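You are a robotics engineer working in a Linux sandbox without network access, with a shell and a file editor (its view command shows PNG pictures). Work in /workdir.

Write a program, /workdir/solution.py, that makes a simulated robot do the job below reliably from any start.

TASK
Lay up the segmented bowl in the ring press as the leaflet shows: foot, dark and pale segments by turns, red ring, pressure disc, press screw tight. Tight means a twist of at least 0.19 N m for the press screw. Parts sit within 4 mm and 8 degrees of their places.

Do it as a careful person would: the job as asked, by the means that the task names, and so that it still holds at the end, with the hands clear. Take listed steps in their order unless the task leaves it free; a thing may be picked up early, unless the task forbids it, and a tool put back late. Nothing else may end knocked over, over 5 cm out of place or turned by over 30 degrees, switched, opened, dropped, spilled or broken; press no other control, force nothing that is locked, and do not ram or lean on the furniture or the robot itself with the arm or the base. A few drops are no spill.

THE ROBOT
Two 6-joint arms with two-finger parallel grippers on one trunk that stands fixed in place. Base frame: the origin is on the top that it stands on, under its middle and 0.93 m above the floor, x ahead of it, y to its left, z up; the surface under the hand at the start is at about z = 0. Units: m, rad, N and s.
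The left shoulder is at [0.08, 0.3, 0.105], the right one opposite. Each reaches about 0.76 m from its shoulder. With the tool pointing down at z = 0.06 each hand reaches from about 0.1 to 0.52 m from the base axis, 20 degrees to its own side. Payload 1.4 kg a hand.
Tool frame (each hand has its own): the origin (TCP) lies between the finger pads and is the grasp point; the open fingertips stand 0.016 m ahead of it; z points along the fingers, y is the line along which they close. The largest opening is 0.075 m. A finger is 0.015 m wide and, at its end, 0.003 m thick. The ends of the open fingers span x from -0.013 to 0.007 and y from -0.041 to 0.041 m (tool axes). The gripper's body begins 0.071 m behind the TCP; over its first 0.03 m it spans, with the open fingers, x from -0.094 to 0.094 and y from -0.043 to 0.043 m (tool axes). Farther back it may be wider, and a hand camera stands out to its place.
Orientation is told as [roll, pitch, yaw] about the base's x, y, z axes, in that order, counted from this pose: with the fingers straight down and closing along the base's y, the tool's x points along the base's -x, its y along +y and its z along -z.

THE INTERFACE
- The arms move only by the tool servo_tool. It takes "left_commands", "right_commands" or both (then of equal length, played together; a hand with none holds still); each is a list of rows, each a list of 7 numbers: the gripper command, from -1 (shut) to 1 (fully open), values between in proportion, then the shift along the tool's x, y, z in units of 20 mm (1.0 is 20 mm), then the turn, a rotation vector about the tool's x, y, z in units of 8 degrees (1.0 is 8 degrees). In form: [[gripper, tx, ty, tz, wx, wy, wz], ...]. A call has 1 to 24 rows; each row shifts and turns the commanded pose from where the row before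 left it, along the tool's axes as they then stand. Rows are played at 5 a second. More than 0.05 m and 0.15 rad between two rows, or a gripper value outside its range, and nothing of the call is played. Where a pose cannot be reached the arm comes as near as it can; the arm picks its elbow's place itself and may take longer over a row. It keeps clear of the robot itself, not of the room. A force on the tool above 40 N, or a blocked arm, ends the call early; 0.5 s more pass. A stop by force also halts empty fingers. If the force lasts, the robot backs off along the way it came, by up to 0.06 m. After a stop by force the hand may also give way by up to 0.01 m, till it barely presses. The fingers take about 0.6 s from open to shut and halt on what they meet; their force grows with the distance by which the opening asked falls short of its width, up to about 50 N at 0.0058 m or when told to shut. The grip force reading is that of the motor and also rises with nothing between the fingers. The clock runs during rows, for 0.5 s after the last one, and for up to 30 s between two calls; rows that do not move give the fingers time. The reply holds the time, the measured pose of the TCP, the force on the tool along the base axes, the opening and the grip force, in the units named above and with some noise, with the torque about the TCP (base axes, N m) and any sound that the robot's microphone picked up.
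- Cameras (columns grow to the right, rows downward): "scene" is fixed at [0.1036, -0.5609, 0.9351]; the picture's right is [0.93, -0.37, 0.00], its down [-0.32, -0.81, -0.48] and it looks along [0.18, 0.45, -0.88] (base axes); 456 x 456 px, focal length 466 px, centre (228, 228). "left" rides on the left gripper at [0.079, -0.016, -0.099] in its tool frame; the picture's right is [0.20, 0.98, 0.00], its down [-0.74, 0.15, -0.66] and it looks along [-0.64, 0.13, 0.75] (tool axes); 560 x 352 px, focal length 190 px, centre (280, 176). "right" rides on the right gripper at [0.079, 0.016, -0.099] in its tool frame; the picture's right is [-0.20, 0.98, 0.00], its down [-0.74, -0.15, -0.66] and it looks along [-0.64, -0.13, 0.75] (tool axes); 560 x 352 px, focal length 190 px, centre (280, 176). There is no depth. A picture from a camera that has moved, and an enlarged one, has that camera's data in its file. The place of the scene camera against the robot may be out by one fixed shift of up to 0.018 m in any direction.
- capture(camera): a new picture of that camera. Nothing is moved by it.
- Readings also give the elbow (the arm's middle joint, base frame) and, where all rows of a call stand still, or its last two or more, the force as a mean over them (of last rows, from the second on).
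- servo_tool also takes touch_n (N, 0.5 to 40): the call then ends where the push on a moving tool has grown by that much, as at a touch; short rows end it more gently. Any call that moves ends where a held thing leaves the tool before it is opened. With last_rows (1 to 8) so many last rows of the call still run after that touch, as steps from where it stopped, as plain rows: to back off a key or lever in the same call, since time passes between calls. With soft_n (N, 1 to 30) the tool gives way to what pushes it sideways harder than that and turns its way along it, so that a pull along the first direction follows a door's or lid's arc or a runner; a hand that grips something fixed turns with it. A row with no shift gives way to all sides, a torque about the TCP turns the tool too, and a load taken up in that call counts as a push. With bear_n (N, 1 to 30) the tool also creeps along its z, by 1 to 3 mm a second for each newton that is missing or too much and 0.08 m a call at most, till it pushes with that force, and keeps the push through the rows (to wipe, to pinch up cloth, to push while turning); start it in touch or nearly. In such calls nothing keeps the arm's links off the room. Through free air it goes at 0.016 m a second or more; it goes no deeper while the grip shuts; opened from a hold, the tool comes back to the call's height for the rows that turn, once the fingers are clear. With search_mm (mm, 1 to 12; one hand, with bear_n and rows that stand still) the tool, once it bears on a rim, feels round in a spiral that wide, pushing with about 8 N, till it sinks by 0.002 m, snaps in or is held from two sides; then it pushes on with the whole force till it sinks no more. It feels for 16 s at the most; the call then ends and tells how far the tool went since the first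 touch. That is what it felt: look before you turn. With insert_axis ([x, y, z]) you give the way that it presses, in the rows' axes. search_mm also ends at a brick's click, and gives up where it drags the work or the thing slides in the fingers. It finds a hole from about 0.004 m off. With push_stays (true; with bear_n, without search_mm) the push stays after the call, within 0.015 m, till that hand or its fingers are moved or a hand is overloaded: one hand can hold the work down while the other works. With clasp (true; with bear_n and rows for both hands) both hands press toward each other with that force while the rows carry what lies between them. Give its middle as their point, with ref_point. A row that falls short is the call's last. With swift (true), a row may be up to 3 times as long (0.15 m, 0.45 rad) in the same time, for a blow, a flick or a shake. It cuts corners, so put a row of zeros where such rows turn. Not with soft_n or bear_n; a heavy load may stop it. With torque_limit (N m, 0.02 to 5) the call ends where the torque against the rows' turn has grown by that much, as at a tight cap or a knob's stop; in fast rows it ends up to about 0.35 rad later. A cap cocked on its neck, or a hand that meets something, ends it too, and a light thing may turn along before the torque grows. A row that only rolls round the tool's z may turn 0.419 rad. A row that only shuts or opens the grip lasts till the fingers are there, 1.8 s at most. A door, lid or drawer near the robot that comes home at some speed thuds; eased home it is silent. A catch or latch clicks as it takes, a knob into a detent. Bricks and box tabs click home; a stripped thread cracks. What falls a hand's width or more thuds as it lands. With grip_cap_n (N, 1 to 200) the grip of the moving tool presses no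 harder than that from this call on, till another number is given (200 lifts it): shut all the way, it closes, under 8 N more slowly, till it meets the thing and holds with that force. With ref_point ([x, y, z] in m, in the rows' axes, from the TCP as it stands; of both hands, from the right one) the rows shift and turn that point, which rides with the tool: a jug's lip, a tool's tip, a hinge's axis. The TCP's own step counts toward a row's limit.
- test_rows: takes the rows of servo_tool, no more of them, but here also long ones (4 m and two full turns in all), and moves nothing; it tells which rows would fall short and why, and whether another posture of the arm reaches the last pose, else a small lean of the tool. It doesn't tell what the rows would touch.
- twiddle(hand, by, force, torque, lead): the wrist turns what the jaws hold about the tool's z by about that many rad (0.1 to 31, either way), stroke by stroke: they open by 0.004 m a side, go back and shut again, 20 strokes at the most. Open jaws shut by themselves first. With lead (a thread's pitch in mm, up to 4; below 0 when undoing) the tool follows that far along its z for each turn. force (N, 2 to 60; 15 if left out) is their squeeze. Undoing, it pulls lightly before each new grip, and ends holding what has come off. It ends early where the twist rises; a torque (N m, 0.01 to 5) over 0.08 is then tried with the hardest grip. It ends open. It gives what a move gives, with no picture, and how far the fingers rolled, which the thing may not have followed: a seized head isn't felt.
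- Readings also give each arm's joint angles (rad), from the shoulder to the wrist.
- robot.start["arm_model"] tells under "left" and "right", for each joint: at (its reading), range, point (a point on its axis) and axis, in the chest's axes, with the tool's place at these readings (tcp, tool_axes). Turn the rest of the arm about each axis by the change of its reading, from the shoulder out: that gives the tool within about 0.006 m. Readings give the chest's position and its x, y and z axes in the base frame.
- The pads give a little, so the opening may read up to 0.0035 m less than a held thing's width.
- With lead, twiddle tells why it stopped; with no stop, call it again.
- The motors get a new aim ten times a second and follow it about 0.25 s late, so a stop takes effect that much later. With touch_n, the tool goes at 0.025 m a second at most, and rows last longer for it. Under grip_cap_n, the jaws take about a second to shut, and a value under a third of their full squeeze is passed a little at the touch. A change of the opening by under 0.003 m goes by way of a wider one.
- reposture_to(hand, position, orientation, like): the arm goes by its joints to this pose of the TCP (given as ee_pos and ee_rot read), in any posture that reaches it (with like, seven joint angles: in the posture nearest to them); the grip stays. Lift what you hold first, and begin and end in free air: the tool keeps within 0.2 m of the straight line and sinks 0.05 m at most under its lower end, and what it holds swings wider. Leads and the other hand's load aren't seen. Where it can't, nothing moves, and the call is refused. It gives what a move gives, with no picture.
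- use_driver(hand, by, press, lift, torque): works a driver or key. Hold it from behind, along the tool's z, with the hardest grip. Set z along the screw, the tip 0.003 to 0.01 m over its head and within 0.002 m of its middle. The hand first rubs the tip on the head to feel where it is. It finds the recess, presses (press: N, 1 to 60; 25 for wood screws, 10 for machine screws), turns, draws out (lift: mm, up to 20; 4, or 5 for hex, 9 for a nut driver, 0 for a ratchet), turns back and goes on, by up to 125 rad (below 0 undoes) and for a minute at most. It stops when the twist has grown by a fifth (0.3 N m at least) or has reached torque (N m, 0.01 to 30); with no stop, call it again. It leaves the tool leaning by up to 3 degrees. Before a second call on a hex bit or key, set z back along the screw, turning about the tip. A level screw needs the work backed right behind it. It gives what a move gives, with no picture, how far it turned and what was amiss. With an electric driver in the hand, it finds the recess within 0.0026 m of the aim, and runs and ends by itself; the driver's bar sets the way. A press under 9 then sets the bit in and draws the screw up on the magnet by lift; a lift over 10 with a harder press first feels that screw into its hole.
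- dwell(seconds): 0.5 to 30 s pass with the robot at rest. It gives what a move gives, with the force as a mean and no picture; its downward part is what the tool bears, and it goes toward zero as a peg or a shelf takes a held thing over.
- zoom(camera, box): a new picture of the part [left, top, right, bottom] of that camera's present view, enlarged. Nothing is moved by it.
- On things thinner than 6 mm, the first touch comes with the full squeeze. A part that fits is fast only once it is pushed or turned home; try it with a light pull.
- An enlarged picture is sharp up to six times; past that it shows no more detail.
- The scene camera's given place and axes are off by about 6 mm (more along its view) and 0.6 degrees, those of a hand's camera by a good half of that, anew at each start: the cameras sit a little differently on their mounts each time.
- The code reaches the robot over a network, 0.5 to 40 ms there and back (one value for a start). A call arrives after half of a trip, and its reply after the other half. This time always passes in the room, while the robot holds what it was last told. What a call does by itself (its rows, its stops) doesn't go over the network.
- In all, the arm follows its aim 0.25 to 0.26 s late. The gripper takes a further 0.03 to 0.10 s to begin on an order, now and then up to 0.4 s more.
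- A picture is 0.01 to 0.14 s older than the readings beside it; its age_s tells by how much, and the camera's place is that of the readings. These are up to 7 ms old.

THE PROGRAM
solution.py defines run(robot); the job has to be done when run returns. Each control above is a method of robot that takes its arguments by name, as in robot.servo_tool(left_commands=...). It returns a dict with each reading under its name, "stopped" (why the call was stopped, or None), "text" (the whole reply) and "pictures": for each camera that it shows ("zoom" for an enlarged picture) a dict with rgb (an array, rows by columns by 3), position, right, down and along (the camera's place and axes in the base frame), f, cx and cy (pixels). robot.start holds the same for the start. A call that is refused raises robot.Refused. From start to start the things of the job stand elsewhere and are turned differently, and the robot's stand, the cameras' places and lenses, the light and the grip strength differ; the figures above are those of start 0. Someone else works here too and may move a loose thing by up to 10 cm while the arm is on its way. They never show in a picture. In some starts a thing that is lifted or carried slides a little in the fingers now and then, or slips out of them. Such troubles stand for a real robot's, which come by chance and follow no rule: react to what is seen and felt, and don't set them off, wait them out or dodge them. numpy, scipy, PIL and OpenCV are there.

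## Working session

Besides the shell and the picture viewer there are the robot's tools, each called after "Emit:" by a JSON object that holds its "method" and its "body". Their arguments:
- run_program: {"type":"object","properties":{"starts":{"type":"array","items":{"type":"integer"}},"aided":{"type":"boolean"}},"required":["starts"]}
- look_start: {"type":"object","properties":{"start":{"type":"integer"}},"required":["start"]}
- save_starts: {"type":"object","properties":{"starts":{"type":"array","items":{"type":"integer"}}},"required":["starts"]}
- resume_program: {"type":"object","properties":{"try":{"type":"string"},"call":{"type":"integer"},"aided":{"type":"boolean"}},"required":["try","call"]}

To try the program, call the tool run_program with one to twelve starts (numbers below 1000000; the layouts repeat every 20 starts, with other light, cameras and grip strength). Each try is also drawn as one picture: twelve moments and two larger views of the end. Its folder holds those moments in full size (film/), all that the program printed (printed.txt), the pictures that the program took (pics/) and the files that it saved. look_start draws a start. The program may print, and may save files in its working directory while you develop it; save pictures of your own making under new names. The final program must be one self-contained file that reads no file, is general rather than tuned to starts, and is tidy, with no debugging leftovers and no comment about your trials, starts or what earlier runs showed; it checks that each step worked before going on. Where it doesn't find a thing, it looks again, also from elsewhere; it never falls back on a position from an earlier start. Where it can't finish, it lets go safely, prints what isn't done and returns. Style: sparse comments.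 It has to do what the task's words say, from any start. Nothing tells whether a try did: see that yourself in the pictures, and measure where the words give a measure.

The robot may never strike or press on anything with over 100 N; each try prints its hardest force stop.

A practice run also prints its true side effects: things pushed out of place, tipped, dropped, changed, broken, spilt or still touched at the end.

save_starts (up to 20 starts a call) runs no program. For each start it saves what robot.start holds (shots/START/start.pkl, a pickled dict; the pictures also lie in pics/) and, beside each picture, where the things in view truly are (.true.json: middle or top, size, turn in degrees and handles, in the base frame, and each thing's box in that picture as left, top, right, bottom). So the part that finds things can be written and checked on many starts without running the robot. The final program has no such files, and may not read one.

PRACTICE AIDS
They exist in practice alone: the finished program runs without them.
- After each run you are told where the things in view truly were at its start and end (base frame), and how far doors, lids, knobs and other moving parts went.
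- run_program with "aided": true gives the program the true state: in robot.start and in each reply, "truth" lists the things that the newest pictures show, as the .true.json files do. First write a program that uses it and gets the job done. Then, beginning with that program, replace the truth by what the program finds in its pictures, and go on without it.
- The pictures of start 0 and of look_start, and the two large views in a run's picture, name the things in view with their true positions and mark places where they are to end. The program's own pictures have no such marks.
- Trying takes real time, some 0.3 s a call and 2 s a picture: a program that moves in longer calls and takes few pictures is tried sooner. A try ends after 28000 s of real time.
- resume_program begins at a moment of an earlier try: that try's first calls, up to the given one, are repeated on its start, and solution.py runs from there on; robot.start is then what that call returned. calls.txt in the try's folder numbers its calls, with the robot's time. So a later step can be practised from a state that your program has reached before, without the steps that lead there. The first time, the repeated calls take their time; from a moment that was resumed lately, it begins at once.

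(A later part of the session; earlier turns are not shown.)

```bash
cd /workdir && cat src/f_plan.py src/d_arm.py
```

```text
# ---------------------------------------------------------------- planning

class Move:
    """Who takes which part how, and where it goes (None: to its goal)."""

    def __init__(self, cost, arm, part, grip, stop=None):
        self.cost, self.arm, self.part, self.grip, self.stop = cost, arm, part, grip, stop

    def possible(self):
        return self.arm.clears_body(self.part.T @ self.grip.way_in)

    def to(self, stop, cost):
        return Move(cost, self.arm, self.part, self.grip, stop)


def first_possible(moves, count):
    return list(itertools.islice((move for move in moves if move.possible), count))


class Planner:
    def __init__(self, scene, arms):
        self.scene, self.arms = scene, arms

    def obstacles(self, but=()):
        fixed = [] if self.scene.press is None else [(shape, self.scene.press) for shape in KEEP_OUT]
        return self.scene.items(but=but) + fixed

    def reach_cost(self, arm, tool, rise=0.03, spare=2.5 * DEG):
        """How awkward a tool pose is for an arm that also has to rise from it; None if out of reach."""
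        if tool[2, 2] > -0.42 or arm.sign * tool[1, 3] < -0.16:
            return None
        margin = min(arm.margin(tool), arm.margin(shift(z=max(rise / 2, rise - 0.015)) @ tool))
        if margin < spare or arm.margin(shift(z=rise) @ tool) < spare - 6.5 * DEG:
            return None
        reach = norm(tool[:2, 3] - arm.chain.base[:2])
        return (6 * DEG / margin) ** 1.5 + (reach / 0.5) ** 6 + (0.1 / reach) ** 4

    def room_cost(self, tool, T, part, gap):
        """How tight it is for the hand at a part that rests at T; None if too tight."""
        hand = hand_bulk(round(gap * 1000))
        others = self.obstacles([part])
        room = min(lowest(hand, tool) - lowest(part.kind.shape, T), clearance(hand, tool, others))
        if room > 0.0005:
            room = min(room, clearance(hand, shift(z=0.02) @ tool, others))
        return None if room < 0.0005 else 0.004 / (room + 0.001)

    def opening(self, part, T, grip):
        """The widest useful opening for taking a part at T, and what it costs; None if the hand has no room."""
        for extra, penalty in ((0.013, 0), (0.009, 0.5), (0.006, 1.5)):
            gap = min(OPEN, grip.width + extra)
            cost = self.room_cost(T @ grip.way_in, T, part, gap)
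            if cost is not None and (cost < 1.2 or extra < 0.01):
                return gap, cost + penalty
        return None

    def pick_cost(self, arm, part, grip):
        cost = self.reach_cost(arm, part.T @ grip.way_in, part.lift)
        found = None if cost is None else self.opening(part, part.T, grip)
        return found and cost + found[1] + grip.cost

    def picks(self, parts, spare=False):
        """The ways to take up one of the parts, cheapest first."""
        moves = []
        for part, arm in itertools.product(parts, self.arms):
            for grip in part.kind.grips + part.kind.spares * spare:
                cost = self.pick_cost(arm, part, grip)
                if cost:
                    moves.append(Move(cost + 2 * part.failures + 8 * ((arm, grip) in part.bad_grips), arm, part, grip))
        return sorted(moves, key=lambda move: move.cost)

    def best_goal(self, arm, part, goals, G, width, spare=2.5 * DEG):
        """The cheapest of the goal poses for a part held by G, with its cost; None if there is none."""
        costs = [(self.reach_cost(arm, T @ G, part.kind.rise, spare), i) for i, T in enumerate(goals)]
        for cost, i in sorted(pair for pair in costs if pair[0] is not None)[:4]:
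            if self.room_cost(goals[i] @ G, goals[i], part, width + 0.005) is not None:
                return goals[i], cost
        return None

    def spots(self, part, near):
        """Free, flat places on the mat where a part can be set down, nearest first."""
        radius = np.linalg.norm(part.kind.shape.corners - part.kind.shape.corners.mean(axis=0), axis=1).max()
        radius = min(radius, 0.068)
        cells = int(radius / 0.01) + 1
        flat = cv2.blur(self.scene.mat.astype(np.float32), (2 * cells + 1,) * 2, borderType=cv2.BORDER_CONSTANT)
        closed = cv2.morphologyEx(self.scene.mat.astype(np.uint8), cv2.MORPH_CLOSE, np.ones((7, 7)))
        level = cv2.erode(closed, np.ones((2 * cells + 1,) * 2), borderValue=0) * (flat > 0.4)
        spots = self.scene.cells[::2, ::2][level[::2, ::2] > 0]
        spots = spots[np.argsort(np.linalg.norm(spots[:, :2] - near[:2], axis=1))]
        others, pillar = self.obstacles([part]), Shape().solid(slab(ngon(radius, 8), 0, 0.04))
        return list(itertools.islice((spot for spot in spots if clearance(pillar, pose(spot), others) > 0.006), 60))

    @staticmethod
    def stops(kind, spots, rests):
        """The poses of a part that rests on one of the spots, turned like one of `rests` but for its heading."""
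        poses = []
        for rest, yaw in itertools.product(rests, range(0, 360, 30)):
            R = rot(UP * yaw * DEG) @ rest
            corners = kind.shape.corners @ R.T
            foot = np.r_[(corners.min(axis=0) + corners.max(axis=0))[:2] / 2, corners[:, 2].min()]
            poses.append(pose(-foot, R))
        return [pose(spot) @ T for spot in spots for T in poses]

    def plan(self, parts, goals, tried):
        """The next move that brings one of the parts to a goal, or nearer to it; grips tried there cost more."""
        finishes = {}
        for arm, grip in itertools.product(self.arms, parts[0].kind.grips):
            found = grip.final and self.best_goal(arm, parts[0], goals, grip.G, grip.width)
            if found:
                finishes[arm, grip] = found[1] + grip.cost + 2 * tried[arm, grip]
        direct = [move.to(None, move.cost + finishes[move.arm, move.grip])
                  for move in self.picks(parts) if (move.arm, move.grip) in finishes]
        best = next((move for move in sorted(direct, key=lambda move: move.cost) if move.possible), None)
        if best is None or best.cost > 6:
            picks = self.picks(parts, spare=True)
            indirect = self.by_way_of_stop(picks, finishes, np.array([0.29, 0.6 * goals[0][1, 3]]))
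            if indirect and (best is None or indirect.cost + 2.5 < best.cost):
                best = indirect
            if best is None:
                best = self.aside(picks)
        return best

    def by_way_of_stop(self, picks, finishes, near):
        """A move to a place on the mat from which another grip reaches the goal."""
        picks = first_possible((move for move in picks if not move.grip.rests), 24)
        if not picks:
            return None
        part = picks[0].part
        rest = max(part.kind.rests, key=lambda R: R[2] @ part.T[2, :3])
        finishes = sorted((((arm, grip), cost) for (arm, grip), cost in finishes.items()
                           if abs(rest[2] @ grip.G[:3, 1]) < 0.2 and rest[2] @ grip.G[:3, 2] < 0),
                          key=lambda item: item[1])[:90]
        onward = []
        for T in self.stops(part.kind, self.spots(part, near)[::2], [rest]):
            costs = [(self.reach_cost(arm, T @ grip.G), cost, i) for i, ((arm, grip), cost) in enumerate(finishes)]
            costs = [(reach + cost, i) for reach, cost, i in costs if reach is not None]
            onward += [(cost, T, finishes[i][0]) for cost, i in sorted(costs)[:2]]
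        onward.sort(key=lambda option: option[0])
        options = []
        for (cost, T, finish), move in itertools.product(onward[:400], picks):
            reach = self.reach_cost(move.arm, T @ move.grip.G)
            if reach is not None:
                options.append((cost + move.cost + reach, T, move, finish))
        options.sort(key=lambda option: option[0])
        best = None
        for cost, T, move, (arm, grip) in options[:200]:
            if best and cost + 0.6 > best.cost:
                break
            leave = self.room_cost(T @ move.grip.G, T, move.part, move.grip.width + 0.01)
            take = leave and self.opening(move.part, T, grip)
            if take and (best is None or cost + leave + take[1] < best.cost):
                if move.arm.clears_body(T @ move.grip.G) and arm.clears_body(T @ grip.G):
                    best = move.to(T, cost + leave + take[1])
        return best

    def aside(self, picks):
        """A move that takes a part to some other free place on the mat."""
        for move in first_possible(picks, 12):
            here = move.part.T[:3, 3]
            spots = self.spots(move.part, (here + move.arm.chain.base + (0.5, 0, 0)) / 2.5)
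            T = self.any_stop(move.arm, move.part, move.grip, move.grip.G, [s for s in spots if norm(s - here) > 0.06])
            if T is not None:
                return move.to(T, move.cost)
        return None

    def any_stop(self, arm, part, grip, G, spots):
        """A pose on one of the spots in which the arm can leave a part that it holds by G."""
        stops = self.stops(part.kind, spots, grip.rests or part.kind.rests)
        costs = [(self.reach_cost(arm, T @ G), i) for i, T in enumerate(stops)]
        for _, i in sorted((cost + 2 * i / len(stops), i) for cost, i in costs if cost is not None)[:150]:
            tool = stops[i] @ G
            if self.room_cost(tool, stops[i], part, grip.width + 0.01) is not None and arm.clears_body(tool):
                return stops[i]
        return None

    def route(self, arm, goal):
        """Joint positions by way of which the arm gets to `goal` high enough over everything."""
        others = self.obstacles([arm.held]) + STANDS
        others += [(hand_bulk(75), other.tool) for other in self.arms if other is not arm]
        moving = [(hand_bulk(round(max(arm.gap, arm.opening) * 1000)), np.eye(4))]
        if arm.held:
            moving.append((arm.held.kind.shape, arm.hold))

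        def room(q):
            tool = arm.forward(q)
            return min(min(clearance(shape, tool @ T, others), lowest(shape, tool @ T) - 2 * MAT_TOP)
                       for shape, T in moving)

        def raised(q, height):
            for _ in range(20):
                if arm.forward(q)[2, 3] < height:
                    q = q - 2 * DEG * np.eye(6)[1 if q[1] > 0 else 2]
            return q

        def lifted(q, height):
            tool = arm.forward(q)
            over, lean = arm.over(tool, height - tool[2, 3])
            return arm.inverse(over) if tool[2, 3] < height and lean < 1 else q

        ends = np.array([room(arm.q), room(goal)])
        best = None
        for height, up in itertools.product((0, 0.09, 0.11, 0.14, 0.17, 0.21, 0.25, 0.3), (raised, lifted)):
            corners = [arm.q, up(arm.q, height), up(goal, height), goal]
            path = np.vstack([np.linspace(a, b, 1 + math.ceil(abs(b - a).max() / (6 * DEG) + apart(
                arm.forward(a), arm.forward(b)) / 0.03), endpoint=False) for a, b in zip(corners, corners[1:])])
            worst = FAR
            for q in path:
                gone = np.array([abs(q - end).max() for end in (arm.q, goal)])
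                worst = min(worst, room(q) - min(0.018, *(ends - 0.002 + 0.02 * gone)))
                if best and worst < best[0]:
                    break
            if best is None or worst > best[0] + 0.002:
                best = worst, corners[1:]
            if worst >= 0:
                break
        note("route" if best[0] > -0.004 else "TIGHT route", height, best[0], ends)  # dev
        return best[1]
# ---------------------------------------------------------------- an arm

PITCH = 3
FRICTION = np.array([0.17, 0.38, 0.40, 0.30, 0.24, 0.23]) * DEG
ERROR_SPREAD = np.r_[[2 * DEG] * 6, 0.025, 0.025, 0.008, [0.7 * DEG] * 3, [0.001] * 3, [0.4 * DEG] * 3]


class Trouble(Exception):
    """A step did not work out and has to be planned anew."""


class Arm:
    """One arm with its camera. Poses are true ones: the readings are corrected by an error model
    (joint zeros, stand and tool) that is fitted to sightings of the press."""

    def __init__(self, robot, side):
        self.robot, self.side = robot, side
        self.sign = 1 if side == "left" else -1
        self.chain = Chain(robot.start["arm_model"][side], np.array(robot.start["chest position"]))
        self.low, self.high = self.chain.low.copy(), self.chain.high.copy()
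        self.offset, self.offset_sums = np.zeros(6), np.c_[0.05 * np.eye(6), np.zeros(6)]
        self.read(robot.start)
        self.aim, self.sag_known = self.q.copy(), False
        self.opening = self.gap
        self.lens = inv(self.chain.forward(self.q)) @ camera_of(robot.start["pictures"][side])
        self.mount = self.lens
        self.mounts, self.sightings = [], []
        self.set_error(np.zeros(18))
        cast, self.exposure = self.camera_tone(robot.start["pictures"][side])
        self.casts = [cast]
        self.held = None
        self.hold = self.width = self.way = self.origin = None

    def read(self, reply):
        R = Rotation.from_euler("xyz", reply[self.side + "_ee_rot"]).as_matrix() @ TOOL_DOWN
        self.reading = np.array(reply[self.side + "_ee_pos"])
        self.take_pose(pose(self.reading + np.c_[np.eye(3), R] @ self.offset, R),
                       np.delete(reply[self.side + "_joint angles"], 2))
        self.gap, self.torque = reply[self.side + "_finger_gap"], reply[self.side + "_torque"]
        self.force = reply[self.side + "_ft_force"]  # dev

    def take_pose(self, T, near):
        q = self.chain.inverse(T)
        self.q = near if q is None else near + wrap(q - near)

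    def read_camera(self, picture):
        """Takes the pose from a picture's data, and learns by how much the tool's readings differ from those."""
        T = camera_of(picture) @ inv(self.lens)
        slope = np.c_[np.eye(3), T[:3, :3]]
        self.offset_sums += slope.T @ np.c_[slope, T[:3, 3] - self.reading]
        self.offset = np.linalg.solve(self.offset_sums[:, :6], self.offset_sums[:, 6])
        self.take_pose(T, self.q)

    def set_error(self, error):
        self.error = error
        self.stand = pose(self.chain.base) @ from_twist(error[6:12]) @ pose(-self.chain.base)
        self.flange = from_twist(error[12:])
        self.local = np.eye(4)

    def forward(self, q):
        return self.local @ self.stand @ self.chain.forward(q + self.error[:6]) @ self.flange

    def inverse(self, T):
        q = self.chain.inverse(inv(self.local @ self.stand) @ T @ inv(self.flange))
        return None if q is None else q - self.error[:6]

    def margin(self, T):
        return margin_of(self.inverse(T), self.low, self.high)

    def narrow_range(self):
        """The joints' end stops go by their true angles, so an error of the readings takes from their range."""
        self.low = np.maximum(self.low, self.chain.low - 1.3 * self.error[:6] - DEG)
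        self.high = np.minimum(self.high, self.chain.high - 1.3 * self.error[:6] + DEG)

    def eased(self, T, margin=2 * DEG):
        """The pose, leaned outward as little as it takes to be in reach, and that lean."""
        across = unit(np.cross(T[:3, 3] - self.chain.base, UP))
        for lean in np.r_[0:12, 12:60:3] * DEG:
            leaned = pose(T[:3, 3], rot(across * lean) @ T[:3, :3])
            if self.margin(leaned) > margin:
                return leaned, lean
        return T, math.pi

    @property
    def tool(self):
        return self.forward(self.q)

    def calibrate(self, press, seen, covariance):
        """Takes in a sighting of the press (its pose in the camera's frame)."""
        noise = spread(0.4, 0.15)
        sighting = (self.q.copy(), press, seen, np.linalg.inv(covariance + noise @ noise))
        self.sightings = self.sightings[:10] + self.sightings[10:][-30:] + [sighting]
        for _ in range(2):
            self.set_error(self.error + self.error_step())
        self.local = press @ inv(self.tool @ self.mount @ seen)

    def error_step(self):
        matrix = np.diag(ERROR_SPREAD ** -2.0)
        vector = -self.error / ERROR_SPREAD ** 2
        for q, press, seen, weight in self.sightings:
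            T, points, axes = self.chain.frames(q + self.error[:6])
            found = T @ self.flange @ self.mount @ seen
            slope = np.zeros((18, 6))
            slope[:6] = np.c_[np.cross(axes, found[:3, 3] - points), axes]
            for first, frame in ((6, pose(self.chain.base)), (12, T)):
                ways = frame[:3, :3].T
                slope[first:first + 3, :3] = ways
                slope[first + 3:first + 6] = np.c_[np.cross(ways, found[:3, 3] - frame[:3, 3]), ways]
            slope = (slope.reshape(36, 3) @ found[:3, :3]).reshape(18, 6)
            miss = twist_of(inv(self.stand @ found) @ press)
            weight = weight / (1 + miss @ weight @ miss / 60)
            matrix += slope @ weight @ slope.T
            vector += slope @ weight @ miss
        return np.linalg.solve(matrix, vector)

    def camera_tone(self, picture):
        """The camera's colour cast and exposure, roughly, told by the grey gripper."""
        view = View(picture, self.mount)
        gripper = view.rgb[view.outline([(hand_shape(round(self.gap * 1000)), np.eye(4))], -4)]
        return np.median(chroma(gripper), axis=0) - GRIPPER_COLOUR, float(np.median(gripper[:, 1])) / GRIPPER_GREY

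    def look(self, at=None, zoom=3.0):
        """A picture of the hand camera, enlarged on the given points if that helps."""
        picture = None
        if at is not None:
            frame = self.robot.start["pictures"][self.side]
            full = np.array(frame["rgb"].shape[1::-1])
            local = apply(inv(self.tool @ self.mount), at)
            pixels = np.clip(local[:, :2] / np.maximum(local[:, 2:], 0.01) * frame["f"] + full / 2, 0, full)
            share = max(((np.ptp(pixels, axis=0) + 24) / full).max(), 1 / zoom)
            if share < 0.9:
                size = np.array([35, 22]) * math.ceil(share * 16)
                corner = np.clip((pixels.min(0) + pixels.max(0) - size) / 2, 0, full - size).astype(int)
                edges = [int(v) for v in (*corner, *(corner + size))]
                picture = self.robot.zoom(camera=self.side, box=edges)["pictures"]["zoom"]
        if picture is None:
            picture = self.robot.capture(camera=self.side)["pictures"][self.side]
        self.read_camera(picture)
        cast = colour_cast(picture["rgb"], self.casts[0], self.exposure)
        if cast is not None:
            self.casts = self.casts[:1] + self.casts[1:][-7:] + [cast]
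        view = View(picture, self.tool @ self.mount, np.median(self.casts, axis=0), self.exposure)
        view.hand = [(hand_shape(round(self.gap * 1000)), self.tool)]
        view.number = self.robot.count + 1  # dev
        return view

    def find_fingers(self, view):
        """Measures where the camera sits on the gripper, from the outline of the open fingers."""
        (shape, tool), = view.hand
        view.hand = []
        fit = Fit(view, shape, view.camera @ inv(self.lens), spread(3, 0.3))
        if fit.cover > 0.5:
            self.mounts.append(twist_of(inv(self.lens) @ inv(fit.T) @ view.camera))
            self.mount = self.lens @ from_twist(np.median(self.mounts, axis=0))
        view.camera = tool @ self.mount
        view.hand = [(shape, tool)]

    def rows(self, aims):
        poses = [self.chain.forward(q) for q in (self.aim, *aims)]
        steps = np.array([twist_of(inv(a) @ b) for a, b in zip(poses, poses[1:])])
        return np.c_[np.full(len(steps), self.opening / OPEN * 2 - 1), steps[:, :3] / 0.02, steps[:, 3:] / (8 * DEG)]

    def over(self, T, height):
        """The pose lifted by `height` and eased into reach; near the shoulder, which overhangs, it also moves out."""
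        out = np.r_[T[:2, 3] - self.chain.base[:2], 0]
        aside = 1.2 * np.clip(height - 0.02, 0, 0.025) * (norm(out) < 0.16)
        return self.eased(pose(UP * height + unit(out) * aside) @ T, 1.5 * DEG)

    def clears_body(self, T):
        """Whether the robot's own body leaves room, with a little to spare, to bring the tool down to a pose."""
        inward = np.r_[self.chain.base[:2] - T[:2, 3], 0]
        if norm(inward) > 0.22 and norm(T[:2, 3]) > 0.22:
            return True
        way = [self.inverse(self.over(pose(0.004 * unit(inward)) @ T, height)[0]) for height in (0.045, 0.02, 0)]
        if any(q is None for q in way):
            return False
        rows = self.rows([*np.linspace(self.aim, way[0], 8)[1:], *way[1:]])
        text = self.robot.test_rows(**{self.side + "_commands": rows.tolist()})["text"]
        return "other arm" in text or not any(row in text.split("(")[0] for row in "789")

    def play(self, aims, **options):
        """Sends the joint aims as rows. Returns why the motion was stopped, or None."""
        longest = np.array([2.4, 1.04]) * (3 if options.get("swift") else 1)
        counts = np.ceil(np.linalg.norm(self.rows(aims)[:, 1:].reshape(-1, 2, 3), axis=2) / longest + 1e-9).max(axis=1)
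        aims = [q for a, b, count in zip([self.aim, *aims], aims, counts)
                for q in np.linspace(a, b, int(count + (count > 1)) + 1)[1:]]
        for first in range(0, len(aims), 24):
            rows = self.rows(aims[first:first + 24])
            reply = self.robot.servo_tool(**{self.side + "_commands": rows.tolist()}, **options)
            self.read(reply)
            stopped = reply["stopped"] or ("out of reach" if "out of reach" in reply["text"] else None)
            if stopped:
                note("stopped", self.side, stopped[:70], [str(reply[k])[:120] for k in reply if "reach" in k])  # dev
                self.aim, self.sag_known = self.q.copy(), False
                return stopped
            self.aim = aims[first:first + 24][-1]
        return None

    def follow(self, path, learn=0.25 * DEG, **options):
        """Moves through joint positions, aiming past each by what friction holds the joints back."""
        path = np.array(path)
        steps = np.diff(path, axis=0, prepend=[self.q])
        ahead, aims = np.zeros(6), []
        for q, step in zip(path, steps):
            ahead = np.clip(ahead + step / (0.15 * DEG), -1, 1)
            aims.append(q + FRICTION * ahead)
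        stopped = self.play(aims, **options)
        if learn and not stopped:
            self.learn_sag(path[-1] - self.q, learn)
        return stopped

    def learn_sag(self, miss, most):
        """What the joints miss at the end of a free move is allowed for from then on."""
        self.aim = self.aim - (np.clip(0.4 * miss, -most, most) if self.sag_known else 0.8 * miss)
        self.sag_known = True

    def line(self, T, step=0.015, **options):
        """Moves the tool in a straight line, by at most `step` a row."""
        start = self.tool
        way = twist_of(inv(start) @ T)
        count = max(1, math.ceil(max(norm(way[:3]), norm(way[3:]) * 0.15) / step))
        path = [self.inverse(blend(start, T, (i + 1) / count)) for i in range(count)]
        if not self.chain.reaches(path):
            raise Trouble("out of reach")
        return self.follow(path, **options)

    def settle(self, T, within, tries=4):
        """Corrects the tool's pose until it is within the given distances (along its own axes)."""
        for _ in range(tries):
            miss = twist_of(inv(T) @ self.tool)
            if (abs(miss[:3]) < within).all() and norm(miss[3:]) < 1.0 * DEG:
                return
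            self.line(T, 0.004)

    def swing(self, corners, step=0.06):
        """Moves through free air by way of the given joint positions, easing in and out."""
        corners = np.array([self.q, *corners])
        lengths = []
        for a, b in zip(corners, corners[1:]):
            poses = [self.chain.forward(a + (b - a) * s) for s in np.linspace(0, 1, 5)]
            ways = np.array([twist_of(inv(u) @ v) for u, v in zip(poses, poses[1:])])
            lengths.append(4 * (np.linalg.norm(ways.reshape(-1, 2, 3), axis=2) / (step, 4 * step)).max() + 1e-6)
        marks = np.r_[0, np.cumsum(lengths)]
        count = math.ceil(marks[-1]) + 1
        speed = np.r_[0.5, np.ones(max(0, count - 2)), 0.55, 0.2, 0]
        along = np.cumsum(speed) / speed.sum() * marks[-1]
        path = np.array([np.interp(along, marks, joint) for joint in corners.T]).T
        stopped = self.follow(path, 0, swift=True)
        end = path[-1]
        if not stopped and abs(end - self.q).max() > 1.6 * DEG:
            # Stretched out, the arm rings for a while.
            stopped = self.play([self.aim] * 2)
        if not stopped:
            if end[PITCH] - 2 * DEG > self.q[PITCH] > 80 * DEG:
                # The wrist has come up against its end stop.
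                note("END STOP", self.side, self.q[PITCH] / DEG, self.high[PITCH] / DEG)  # dev
                self.high[PITCH], end[PITCH] = min(self.q[PITCH], self.high[PITCH]), self.q[PITCH]
            self.learn_sag(end - self.q, 1.5 * DEG)
        miss = twist_of(inv(self.forward(end)) @ self.tool)
        if stopped or norm(miss[:3]) > 0.025 or norm(miss[3:]) > 7 * DEG:
            self.relax()
            raise Trouble("the part has slipped out" if "left the tool" in str(stopped) else "the way is blocked")

    def relax(self):
        """Takes back what the aim lies beyond the place where the arm is."""
        self.play(np.linspace(self.aim, self.q, 2 + int(abs(self.aim - self.q).max() / (3 * DEG)))[1:])

    def grip(self, opening):
        self.opening = min(opening, OPEN)
        self.play([self.aim])

    @property
    def has_lost_hold(self):
        return self.gap < self.width - 0.009

    def let_go(self, opening):
        """Eases off, so that the hand does not spring away, and opens."""
        self.held.T, self.held = self.tool @ self.hold, None
        self.play([self.q + np.clip(self.aim - self.q, -FRICTION, FRICTION)])
        self.grip(opening)
```

```bash
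cd /workdir && sed -n 1,400p src/g_job.py
```

```text
# ---------------------------------------------------------------- the job

WAY_IN = {WALNUT: 0.0055, MAPLE: 0.0055, RED: 0.008}
# A segment is laid this far ahead of its place, since the next ones tend to nudge it back.
LEEWAY = 0.0007
HUB_TOP = 2 * COURSE + PLATE + HUB
HUB_ZONE = slab(ngon(0.03, 8), HUB_TOP - HUB, HUB_TOP)
SHAFT = SCREW_TIP - SCREW_NECK
# The twist that the screw is drawn up to: well over the 0.19 N m asked for, as the reading includes friction.
TIGHT = 0.5


class Place:
    """Where a part belongs, in the press's frame."""

    def __init__(self, name, kind, layer, T):
        self.name, self.kind, self.layer, self.T = name, kind, layer, T
        self.part = self.doubted = None
        self.redone, self.tried = 0, collections.Counter()


def ring_place(kind, layer, angle, apothem):
    T = turn(z=(angle - 90) * DEG) @ shift(0, apothem, (layer - 0.5) * COURSE)
    return Place(f"{kind.name} segment at {angle} degrees", kind, layer, T)


def lay_up():
    order = (4, 5, 6, 7, 0, 1, 2, 3)
    return [Place("foot", FOOT, 0, shift(z=FOOT_THICK / 2)),
            *(ring_place(MAPLE if i % 2 else WALNUT, 1, 45 * i, 0.0455) for i in order),
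            *(ring_place(RED, 2, 45 * i + 22.5, 0.058) for i in order),
            Place("pressure disc", DISC, 3, shift(z=HUB_TOP - HUB / 2)),
            Place("press screw", SCREW, 4, shift(z=HUB_TOP + SCREW_NECK))]


class Job:
    def __init__(self, robot):
        self.robot = robot
        self.arms = [Arm(robot, "left"), Arm(robot, "right")]
        self.scene = Scene()
        self.planner = Planner(self.scene, self.arms)
        self.places = lay_up()
        self.outlooks = [(arm, q) for arm in self.arms for q in self.high_postures(arm)]
        self.tries = collections.Counter()
        self.tight = False

    # ------------------------------------------------------------ getting about

    @staticmethod
    def posture(arm, swing, reach, height, roll):
        way = rot(UP * swing)
        T = pose((*(arm.chain.base + way[:, 0] * reach)[:2], height), way @ rot(UP * roll) @ TOOL_DOWN)
        T, lean = arm.eased(T, 5 * DEG)
        return arm.inverse(T) if lean < 35 * DEG else None

    def high_postures(self, arm):
        grid = itertools.product(range(-80, 51, 16), (0.2, 0.28, 0.36), (-105, -55, 0, 55, 105))
        postures = [self.posture(arm, arm.sign * swing * DEG, reach, 0.18, roll * DEG) for swing, reach, roll in grid]
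        return [q for q in postures if q is not None and lowest(hand_bulk(75), arm.forward(q)) > 0.15
                and clearance(hand_bulk(75), arm.forward(q), STANDS) > 0.025]

    def park(self, arm):
        fixed = self.planner.obstacles(self.scene.parts)
        for swing in (18, 0, -12):
            q = self.posture(arm, arm.sign * swing * DEG, 0.2, 0.19, 0)
            if clearance(hand_bulk(75), arm.forward(q), fixed) > 0.015:
                break
        if abs(arm.q - q).max() > 12 * DEG:
            arm.swing(self.planner.route(arm, q))

    def travel(self, arm, q):
        for other in self.arms:
            if other is not arm:
                self.park(other)
        arm.local = np.eye(4)
        arm.swing(self.planner.route(arm, q))

    def travel_over(self, arm, T, height):
        arm.local = np.eye(4)
        over, lean = arm.over(T, height)
        if lean > 1:
            raise Trouble("out of reach")
        self.travel(arm, arm.inverse(over))

    def rise(self, arm, height, step=0.01):
        start = arm.tool
        if norm(start[:2, 3] - arm.chain.base[:2]) < 0.16 and height > 0.02:
            arm.line(arm.over(start, 0.02)[0], step)
        arm.line(arm.over(start, height)[0], step)

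    # ------------------------------------------------------------ looking

    def in_sight(self, arm, q, points):
        """How well the camera would see each of the points from a posture, from 0 to 1."""
        tool = arm.forward(q)
        camera = tool @ arm.mount
        local = apply(inv(camera), points)
        far = np.linalg.norm(local, axis=1)
        seen = (abs(local[:, 0]) < 1.25 * local[:, 2]) & (abs(local[:, 1]) < 0.75 * local[:, 2])
        seen &= camera[2, 3] - points[:, 2] > 0.5 * far
        seen[seen] = ~hand_shape(75).hides(arm.mount[:3, 3], apply(inv(tool), points[seen]), 0.008)
        return seen * np.clip((0.55 - far) / 0.25, 0, 1)

    def usable_outlooks(self):
        fixed = self.planner.obstacles(self.scene.parts)
        return [(arm, q) for arm, q in self.outlooks if clearance(hand_bulk(75), arm.forward(q), fixed) > 0.015]

    def explore(self, points, wish, tries):
        """Goes from outlook to outlook, each time to where most of the wished-for points show."""
        outlooks = self.usable_outlooks()
        sight = np.array([self.in_sight(arm, q, points) for arm, q in outlooks])
        for _ in range(tries):
            effort = np.array([1 + 0.25 * abs(q - arm.q).max() for arm, q in outlooks])
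            best = np.argmax(sight @ wish / effort)
            wish = wish * (1 - 0.9 * sight[best])
            sight[best] = 0
            arm, q = outlooks[best]
            self.travel(arm, q)
            yield arm

    def find_press(self):
        points = box((0.3, 0.4), np.arange(-0.3, 0.31, 0.05), (PRESS_TOP,))
        for arm in self.explore(points, np.exp(-(points[:, 1] / 0.2) ** 2), 12):
            view = arm.look()
            arm.find_fingers(view)
            if self.scene.sight_press(arm, view):
                return
        raise Trouble("the press is not to be found")

    def calibrate(self, arm):
        """Looks at the press from postures that differ as much as they can."""
        rim = apply(self.scene.press, slab(ngon(0.07, 8), 0, 0.01))
        postures = [q for other, q in self.usable_outlooks() if other is arm]
        sight = np.array([self.in_sight(arm, q, rim).mean() for q in postures])
        for _ in range(9):
            if len(arm.sightings) >= 5 and len(arm.mounts) >= 3:
                return
            new = [min((norm((q - old) * (2, 2, 2, 2, 2, 0.6)) for old, *_ in arm.sightings), default=1)
                   for q in postures]
            best = np.argmax(sight * np.minimum(new, 1.5))
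            sight[best] = 0
            self.travel(arm, postures[best])
            arm.find_fingers(arm.look())
            self.scene.sight_press(arm, arm.look(apply(self.scene.press, PRESS.corners), 2.5))
        if len(arm.sightings) < 3:
            raise Trouble(f"the {arm.side} hand cannot make out the press")

    def settle_frame(self):
        """Puts the press where the two arms, taken together, saw it."""
        named = np.array([arm.chain.base for arm in self.arms])
        found = np.array([apply(arm.stand, arm.chain.base) for arm in self.arms])
        named_across, found_across = named[0] - named[1], found[0] - found[1]
        change = turn(z=math.atan2(named_across[1], named_across[0]) - math.atan2(found_across[1], found_across[0]))
        change[:2, 3] = (named.mean(axis=0) - apply(change, found.mean(axis=0)))[:2]
        self.scene.press = change @ self.scene.press
        for arm in self.arms:
            arm.sightings = [(q, self.scene.press, seen, weight) for q, _, seen, weight in arm.sightings]
            for _ in range(3):
                arm.set_error(arm.error + arm.error_step())
            arm.narrow_range()

    def missing(self):
        return [kind for kind in KINDS if len(self.scene.of_kind(kind)) < kind.count]

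    def survey(self, done, near=None):
        """Looks the table over until `done()`; later rounds look closer."""
        cells = self.scene.cells[::3, ::3].reshape(-1, 3)
        cells = cells[(abs(cells[:, 1] - self.scene.press[1, 3]) < 0.52) & (cells[:, 0] > 0.12) & (cells[:, 0] < 0.57)]
        wish = np.ones(len(cells)) if near is None else 0.03 + np.exp(-np.linalg.norm(cells - near, axis=1) / 0.08)
        for count, arm in enumerate(self.explore(cells, wish, 22)):
            self.scene.observe(arm.look())
            for x, y in itertools.product((-0.6, 0.6), (-0.4, 0.4)) if count >= 8 else ():
                quarter = box((x - 0.8, x + 0.8), (y - 0.5, y + 0.5), (1,))
                self.scene.observe(arm.look(apply(arm.tool @ arm.mount, quarter)))
            if done():
                return True
        return False

    def look_again(self, parts):
        """Looks at loose parts from other sides, and forgets those that no picture bears out."""
        for part in parts:
            part.seen = None
        for arm in self.explore(np.array([part.T[:3, 3] for part in parts]), np.ones(len(parts)), 3):
            self.scene.observe(arm.look())
        self.scene.parts = [part for part in self.scene.parts if part not in parts or part.seen]

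    def look_at_hold(self, arm, landmark=False):
        """Measures how the held part sits in the fingers. Returns whether the press, if asked for, was sighted."""
        part, scene = arm.held, self.scene
        zone, sight = (HUB_ZONE, scene.sight_disc) if part.kind is SCREW else (PRESS.corners, scene.sight_press)
        points = apply(arm.tool @ arm.hold, part.kind.shape.corners)
        view = arm.look(np.vstack([points, apply(scene.press, zone)]) if landmark else points)
        part.T = arm.tool @ arm.hold
        view.hand = [(hand_shape(round(arm.width * 1000)), arm.tool)]
        others = scene.items(part.T, [part])
        axes = arm.hold[:3, :3].T
        fit = Fit(view, part.kind.shape, part.T, spread((2, 1, 2), (1.5, 3, 1.5), axes), others, reaches=(9, 4, 3))
        if fit.score < 0.55:
            for pitch in (0, -15, 15, -30, 30):
                guess = arm.tool @ shift(z=0.008) @ turn(y=pitch * DEG) @ shift(z=-0.008) @ arm.hold
                other = Fit(view, part.kind.shape, guess, spread((5, 1, 5), (2, 8, 2), axes), others, (24, 9, 4, 3))
                fit = other if other.score > fit.score + 0.03 else fit
        note("hold", view.number, fit.score, fit.cover, millis(inv(part.T) @ fit.T), "gap", arm.gap)  # dev
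        if apart(part.T, fit.T) > 0.002 or norm(rotvec(inv(part.T) @ fit.T)) > 4 * DEG: note("SLID", view.number, fit.score, millis(inv(part.T) @ fit.T))  # dev
        if fit.cover > 0.5:
            part.T, part.seen, part.score = fit.T, view, fit.score
            arm.hold = inv(arm.tool) @ part.T
        sighted = not landmark or sight(arm, view)
        record(view, self.scene)  # dev
        if fit.cover <= 0.5:
            raise Trouble("the held part cannot be made out")
        return sighted

    # ------------------------------------------------------------ taking and setting down

    def approach(self, move):
        """Brings the open hand over the part, following the part if it has been moved."""
        arm, part, grip = move.arm, move.part, move.grip
        for _ in range(4):
            if not self.planner.pick_cost(arm, part, grip) or not arm.clears_body(part.T @ grip.way_in):
                raise Trouble("the part lies otherwise than thought")
            arm.opening, before = self.planner.opening(part, part.T, grip)[0], part.T
            self.travel_over(arm, part.T @ grip.way_in, 0.045)
            view = arm.look()
            self.scene.observe(view)
            if part not in self.scene.parts or part.seen is not view:
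                if part in self.scene.parts and part.failures > 1:
                    self.look_again([part])
                raise Trouble("the part is not where it was")
            if apart(before, part.T) < 0.012 and norm(rotvec(inv(before) @ part.T)) < 12 * DEG:
                return

    def pick(self, move):
        arm, part, grip = move.arm, move.part, move.grip
        part.failures += 1
        part.bad_grips.add((arm, grip))
        self.approach(move)
        up = part.T[:3, 2] if tilt_of(part.T) < 50 * DEG else UP
        for height in (0.02, 0):
            found = self.planner.opening(part, part.T, grip)
            if not found:
                raise Trouble("no room for the fingers")
            arm.opening = found[0]
            if not height:
                arm.settle(pose(up * 0.02) @ part.T @ grip.way_in, (0.003, 0.0015, 0.005), 3)
            target = arm.eased(pose(up * height) @ part.T @ grip.way_in, 0.5 * DEG)[0]
            if arm.line(target, 0.01 if height else 0.006) or apart(arm.tool, target) > 0.007:
                note("blocked", millis(inv(target) @ arm.tool), arm.force)  # dev
                raise Trouble("the hand met something")
            view = arm.look(apply(part.T, part.kind.shape.corners * 1.3))
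            fit = Fit(view, part.kind.shape, part.T, spread(2, 2), self.scene.items(part.T, [part]), reaches=(14, 5, 3))
            note("near", view.number, fit.score, fit.cover, millis(inv(part.T) @ fit.T))  # dev
            if fit.cover < 0.55:
                raise Trouble("the part is not where it was")
            part.T = fit.T
            record(view, self.scene)  # dev
        arm.settle(part.T @ grip.way_in, (0.002, 0.0012, 0.0015), 3)
        note("grasp off", millis(inv(part.T @ grip.way_in) @ arm.tool))  # dev
        arm.grip(0)
        if not grip.width - 0.008 < arm.gap < grip.width + 0.003:
            note("gap", arm.gap, grip.width)  # dev
            arm.grip(found[0])
            raise Trouble("the grip is not as wide as the part")
        arm.held, arm.hold, arm.width, arm.way, arm.origin = part, inv(grip.G), arm.gap + 0.001, grip, part.T
        part.bad_grips.clear()
        self.rise(arm, part.lift, 0.008)
        self.check_grip(arm)
        self.look_at_hold(arm)
        note("in hand", millis(grip.G @ arm.hold))  # dev

    @staticmethod
    def check_grip(arm):
        if arm.has_lost_hold:
            raise Trouble("the part has slipped out")

    def carry(self, arm, T, step=0.008, **options):
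        """Moves the held part in a straight line to T."""
        stopped = arm.line(arm.eased(T @ inv(arm.hold), 0.5 * DEG)[0], step, **options)
        self.check_grip(arm)
        arm.held.T = arm.tool @ arm.hold
        return stopped

    def release(self, arm, opening):
        arm.let_go(opening)
        if abs(arm.tool[2, 1]) > 0.5:
            arm.line(arm.eased(arm.tool @ shift(z=-0.03), 0.5 * DEG)[0], 0.005)
        self.rise(arm, 0.03, 0.006)

    def set_down(self, arm, T):
        """Sets the held part down on the mat."""
        part = arm.held
        self.travel_over(arm, T @ inv(arm.hold), 0.04)
        self.check_grip(arm)
        with contextlib.suppress(Trouble):
            self.look_at_hold(arm)
        self.scene.observe(arm.look(), part)
        if T is not arm.origin and clearance(part.kind.shape, T, self.scene.items(T, [part])) < 0.002:
            raise Trouble("the place is not free")
        self.carry(arm, shift(z=0.005) @ T)
        self.carry(arm, shift(z=-0.002) @ T, 0.003, learn=0)
        note("set down", millis(inv(T) @ part.T))  # dev
        self.release(arm, arm.width + 0.01)
        self.scene.observe(arm.look())
        part.failures = max(0, part.failures - 1)

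    # ------------------------------------------------------------ laying up

    def goals(self, place):
        T = self.scene.press @ place.T
        return [T @ turn(z=angle) for angle in np.arange(0, 2 * math.pi - 1e-6, place.kind.period)]

    def steer(self, arm, target, within, rounds=2, **options):
        """Brings the held part to a pose by sight, to within the given distances along its axes. Returns the miss."""
        for _ in range(rounds):
            self.look_at_hold(arm, True)
            note("steer", millis(inv(target) @ arm.held.T))  # dev
            for tries in range(5):
                miss = twist_of(inv(target) @ arm.held.T)
                if miss[2] > 0.007:
                    raise Trouble("something is in the way")
                if (abs(miss[:3]) < within).all() and norm(miss[3:]) < 1.5 * DEG:
                    break
                self.carry(arm, target, 0.004, **options)
            note("   tries", tries, millis(inv(target) @ arm.held.T))  # dev
            if tries == 0:
                break
        return twist_of(inv(target) @ arm.held.T)

    def over_place(self, arm, place, offset):
        """Takes the held part over its place. Returns the pose in which it is to be laid."""
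        found = self.planner.best_goal(arm, arm.held, self.goals(place), inv(arm.hold), arm.width, 0.5 * DEG)
        if not found:
            raise Trouble("the part cannot be laid as it is held")
        self.travel_over(arm, found[0] @ pose(offset) @ inv(arm.hold), 0.015)
        self.check_grip(arm)
        if not self.look_at_hold(arm, True):
            self.rise(arm, 0.03)
            if not self.look_at_hold(arm, True):
                raise Trouble("the press cannot be made out")
        return min(self.goals(place), key=lambda T: norm(rotvec(inv(T) @ found[0])))

    def lower_foot(self, arm, goal):
        """Tilted, the near side of the foot's bore dips beside the bush and is then pushed up to it."""
        away = unit(np.r_[goal[:2, 3] - arm.chain.base[:2], 0])

        def at(out, up, tilt):
            return pose(goal[:3, 3] + away * out + UP * up, rot(np.cross(away, UP) * tilt * DEG) @ goal[:3, :3])

        self.carry(arm, at(-0.0027, 0.008, 6))
        self.steer(arm, at(-0.0027, 0.008, 6), (0.0007, 0.0007, 0.0015))
        for stage in ((-0.0027, 0.0025, 6), (0.004, 0.0015, 6), (0.001, -0.002, 0)):
            self.carry(arm, at(*stage), 0.002, learn=0)
            note("   nest", millis(inv(at(0, 0, 0)) @ arm.held.T), away @ (arm.held.T - goal)[:3, 3] * 1000)  # dev

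    def way_down(self, part, goal):
        """Where a segment, outside its place, comes down with room from its neighbours."""
        laid = [other.item for other in self.scene.parts if other.goal]
        spots = {x: goal @ shift(x, WAY_IN[part.kind], 0.0095) for x in np.linspace(-0.002, 0.002, 11)}
        return spots[max(spots, key=lambda x: min(clearance(part.kind.shape, spots[x], laid), 0.0025) - 0.1 * abs(x))]

    def lower_segment(self, arm, goal, attempt):
        """A segment comes in from outside, above the fence or pin, so that it wedges in between its neighbours."""
        goal = goal @ shift(-LEEWAY)
        outside = self.way_down(arm.held, goal)
        note("way down", millis(inv(goal) @ outside))  # dev
        if not attempt:
            self.carry(arm, outside @ shift(z=0.0205))
            miss = self.steer(arm, outside @ shift(z=0.0205), (0.001, 0.0015, 0.003), 1)
            if abs(miss[0]) > 0.003 or abs(miss[1]) > 0.005:
                raise Trouble("the hand does not come to rest over the place")
        self.carry(arm, outside, 0.005)
        self.steer(arm, outside, (0.001, 0.002, 0.0015), 1)
        inward = -0.001 * attempt
        self.carry(arm, goal @ shift(0, inward, 0.0095), 0.003, learn=0)
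        self.steer(arm, goal @ shift(0, inward, 0.0095), (0.001, 0.0008, 0.002), 1, learn=0)
        self.carry(arm, goal @ shift(0, inward, -0.0015), 0.003, learn=0)
        push = np.array([0, inward])
        for _ in range(3):
            miss = twist_of(inv(goal) @ arm.held.T)
            if miss[2] > 0.0025 or norm(miss[:2]) < 0.0015:
                return
            note("   slide", miss[:3] * 1000)  # dev
            push = np.clip(push - 0.8 * miss[:2], -0.005, 0.005)
            self.carry(arm, goal @ shift(*push, 0.0003), 0.002, learn=0)

    def lower_disc(self, arm, goal):
        self.carry(arm, goal @ shift(z=0.004))
        self.steer(arm, goal @ shift(z=0.004), (0.0006, 0.0006, 0.0015))
        self.carry(arm, goal @ shift(z=-0.001), 0.003, learn=0)

    def lay(self, arm, place):
        part, kind = arm.held, place.kind
        goal = self.over_place(arm, place, (0, WAY_IN.get(kind, 0.0), 0.030))
        for attempt in range(5):
            if kind is FOOT:
                self.lower_foot(arm, goal)
            elif kind is DISC:
                self.lower_disc(arm, goal)
            else:
                self.lower_segment(arm, goal, attempt)
```

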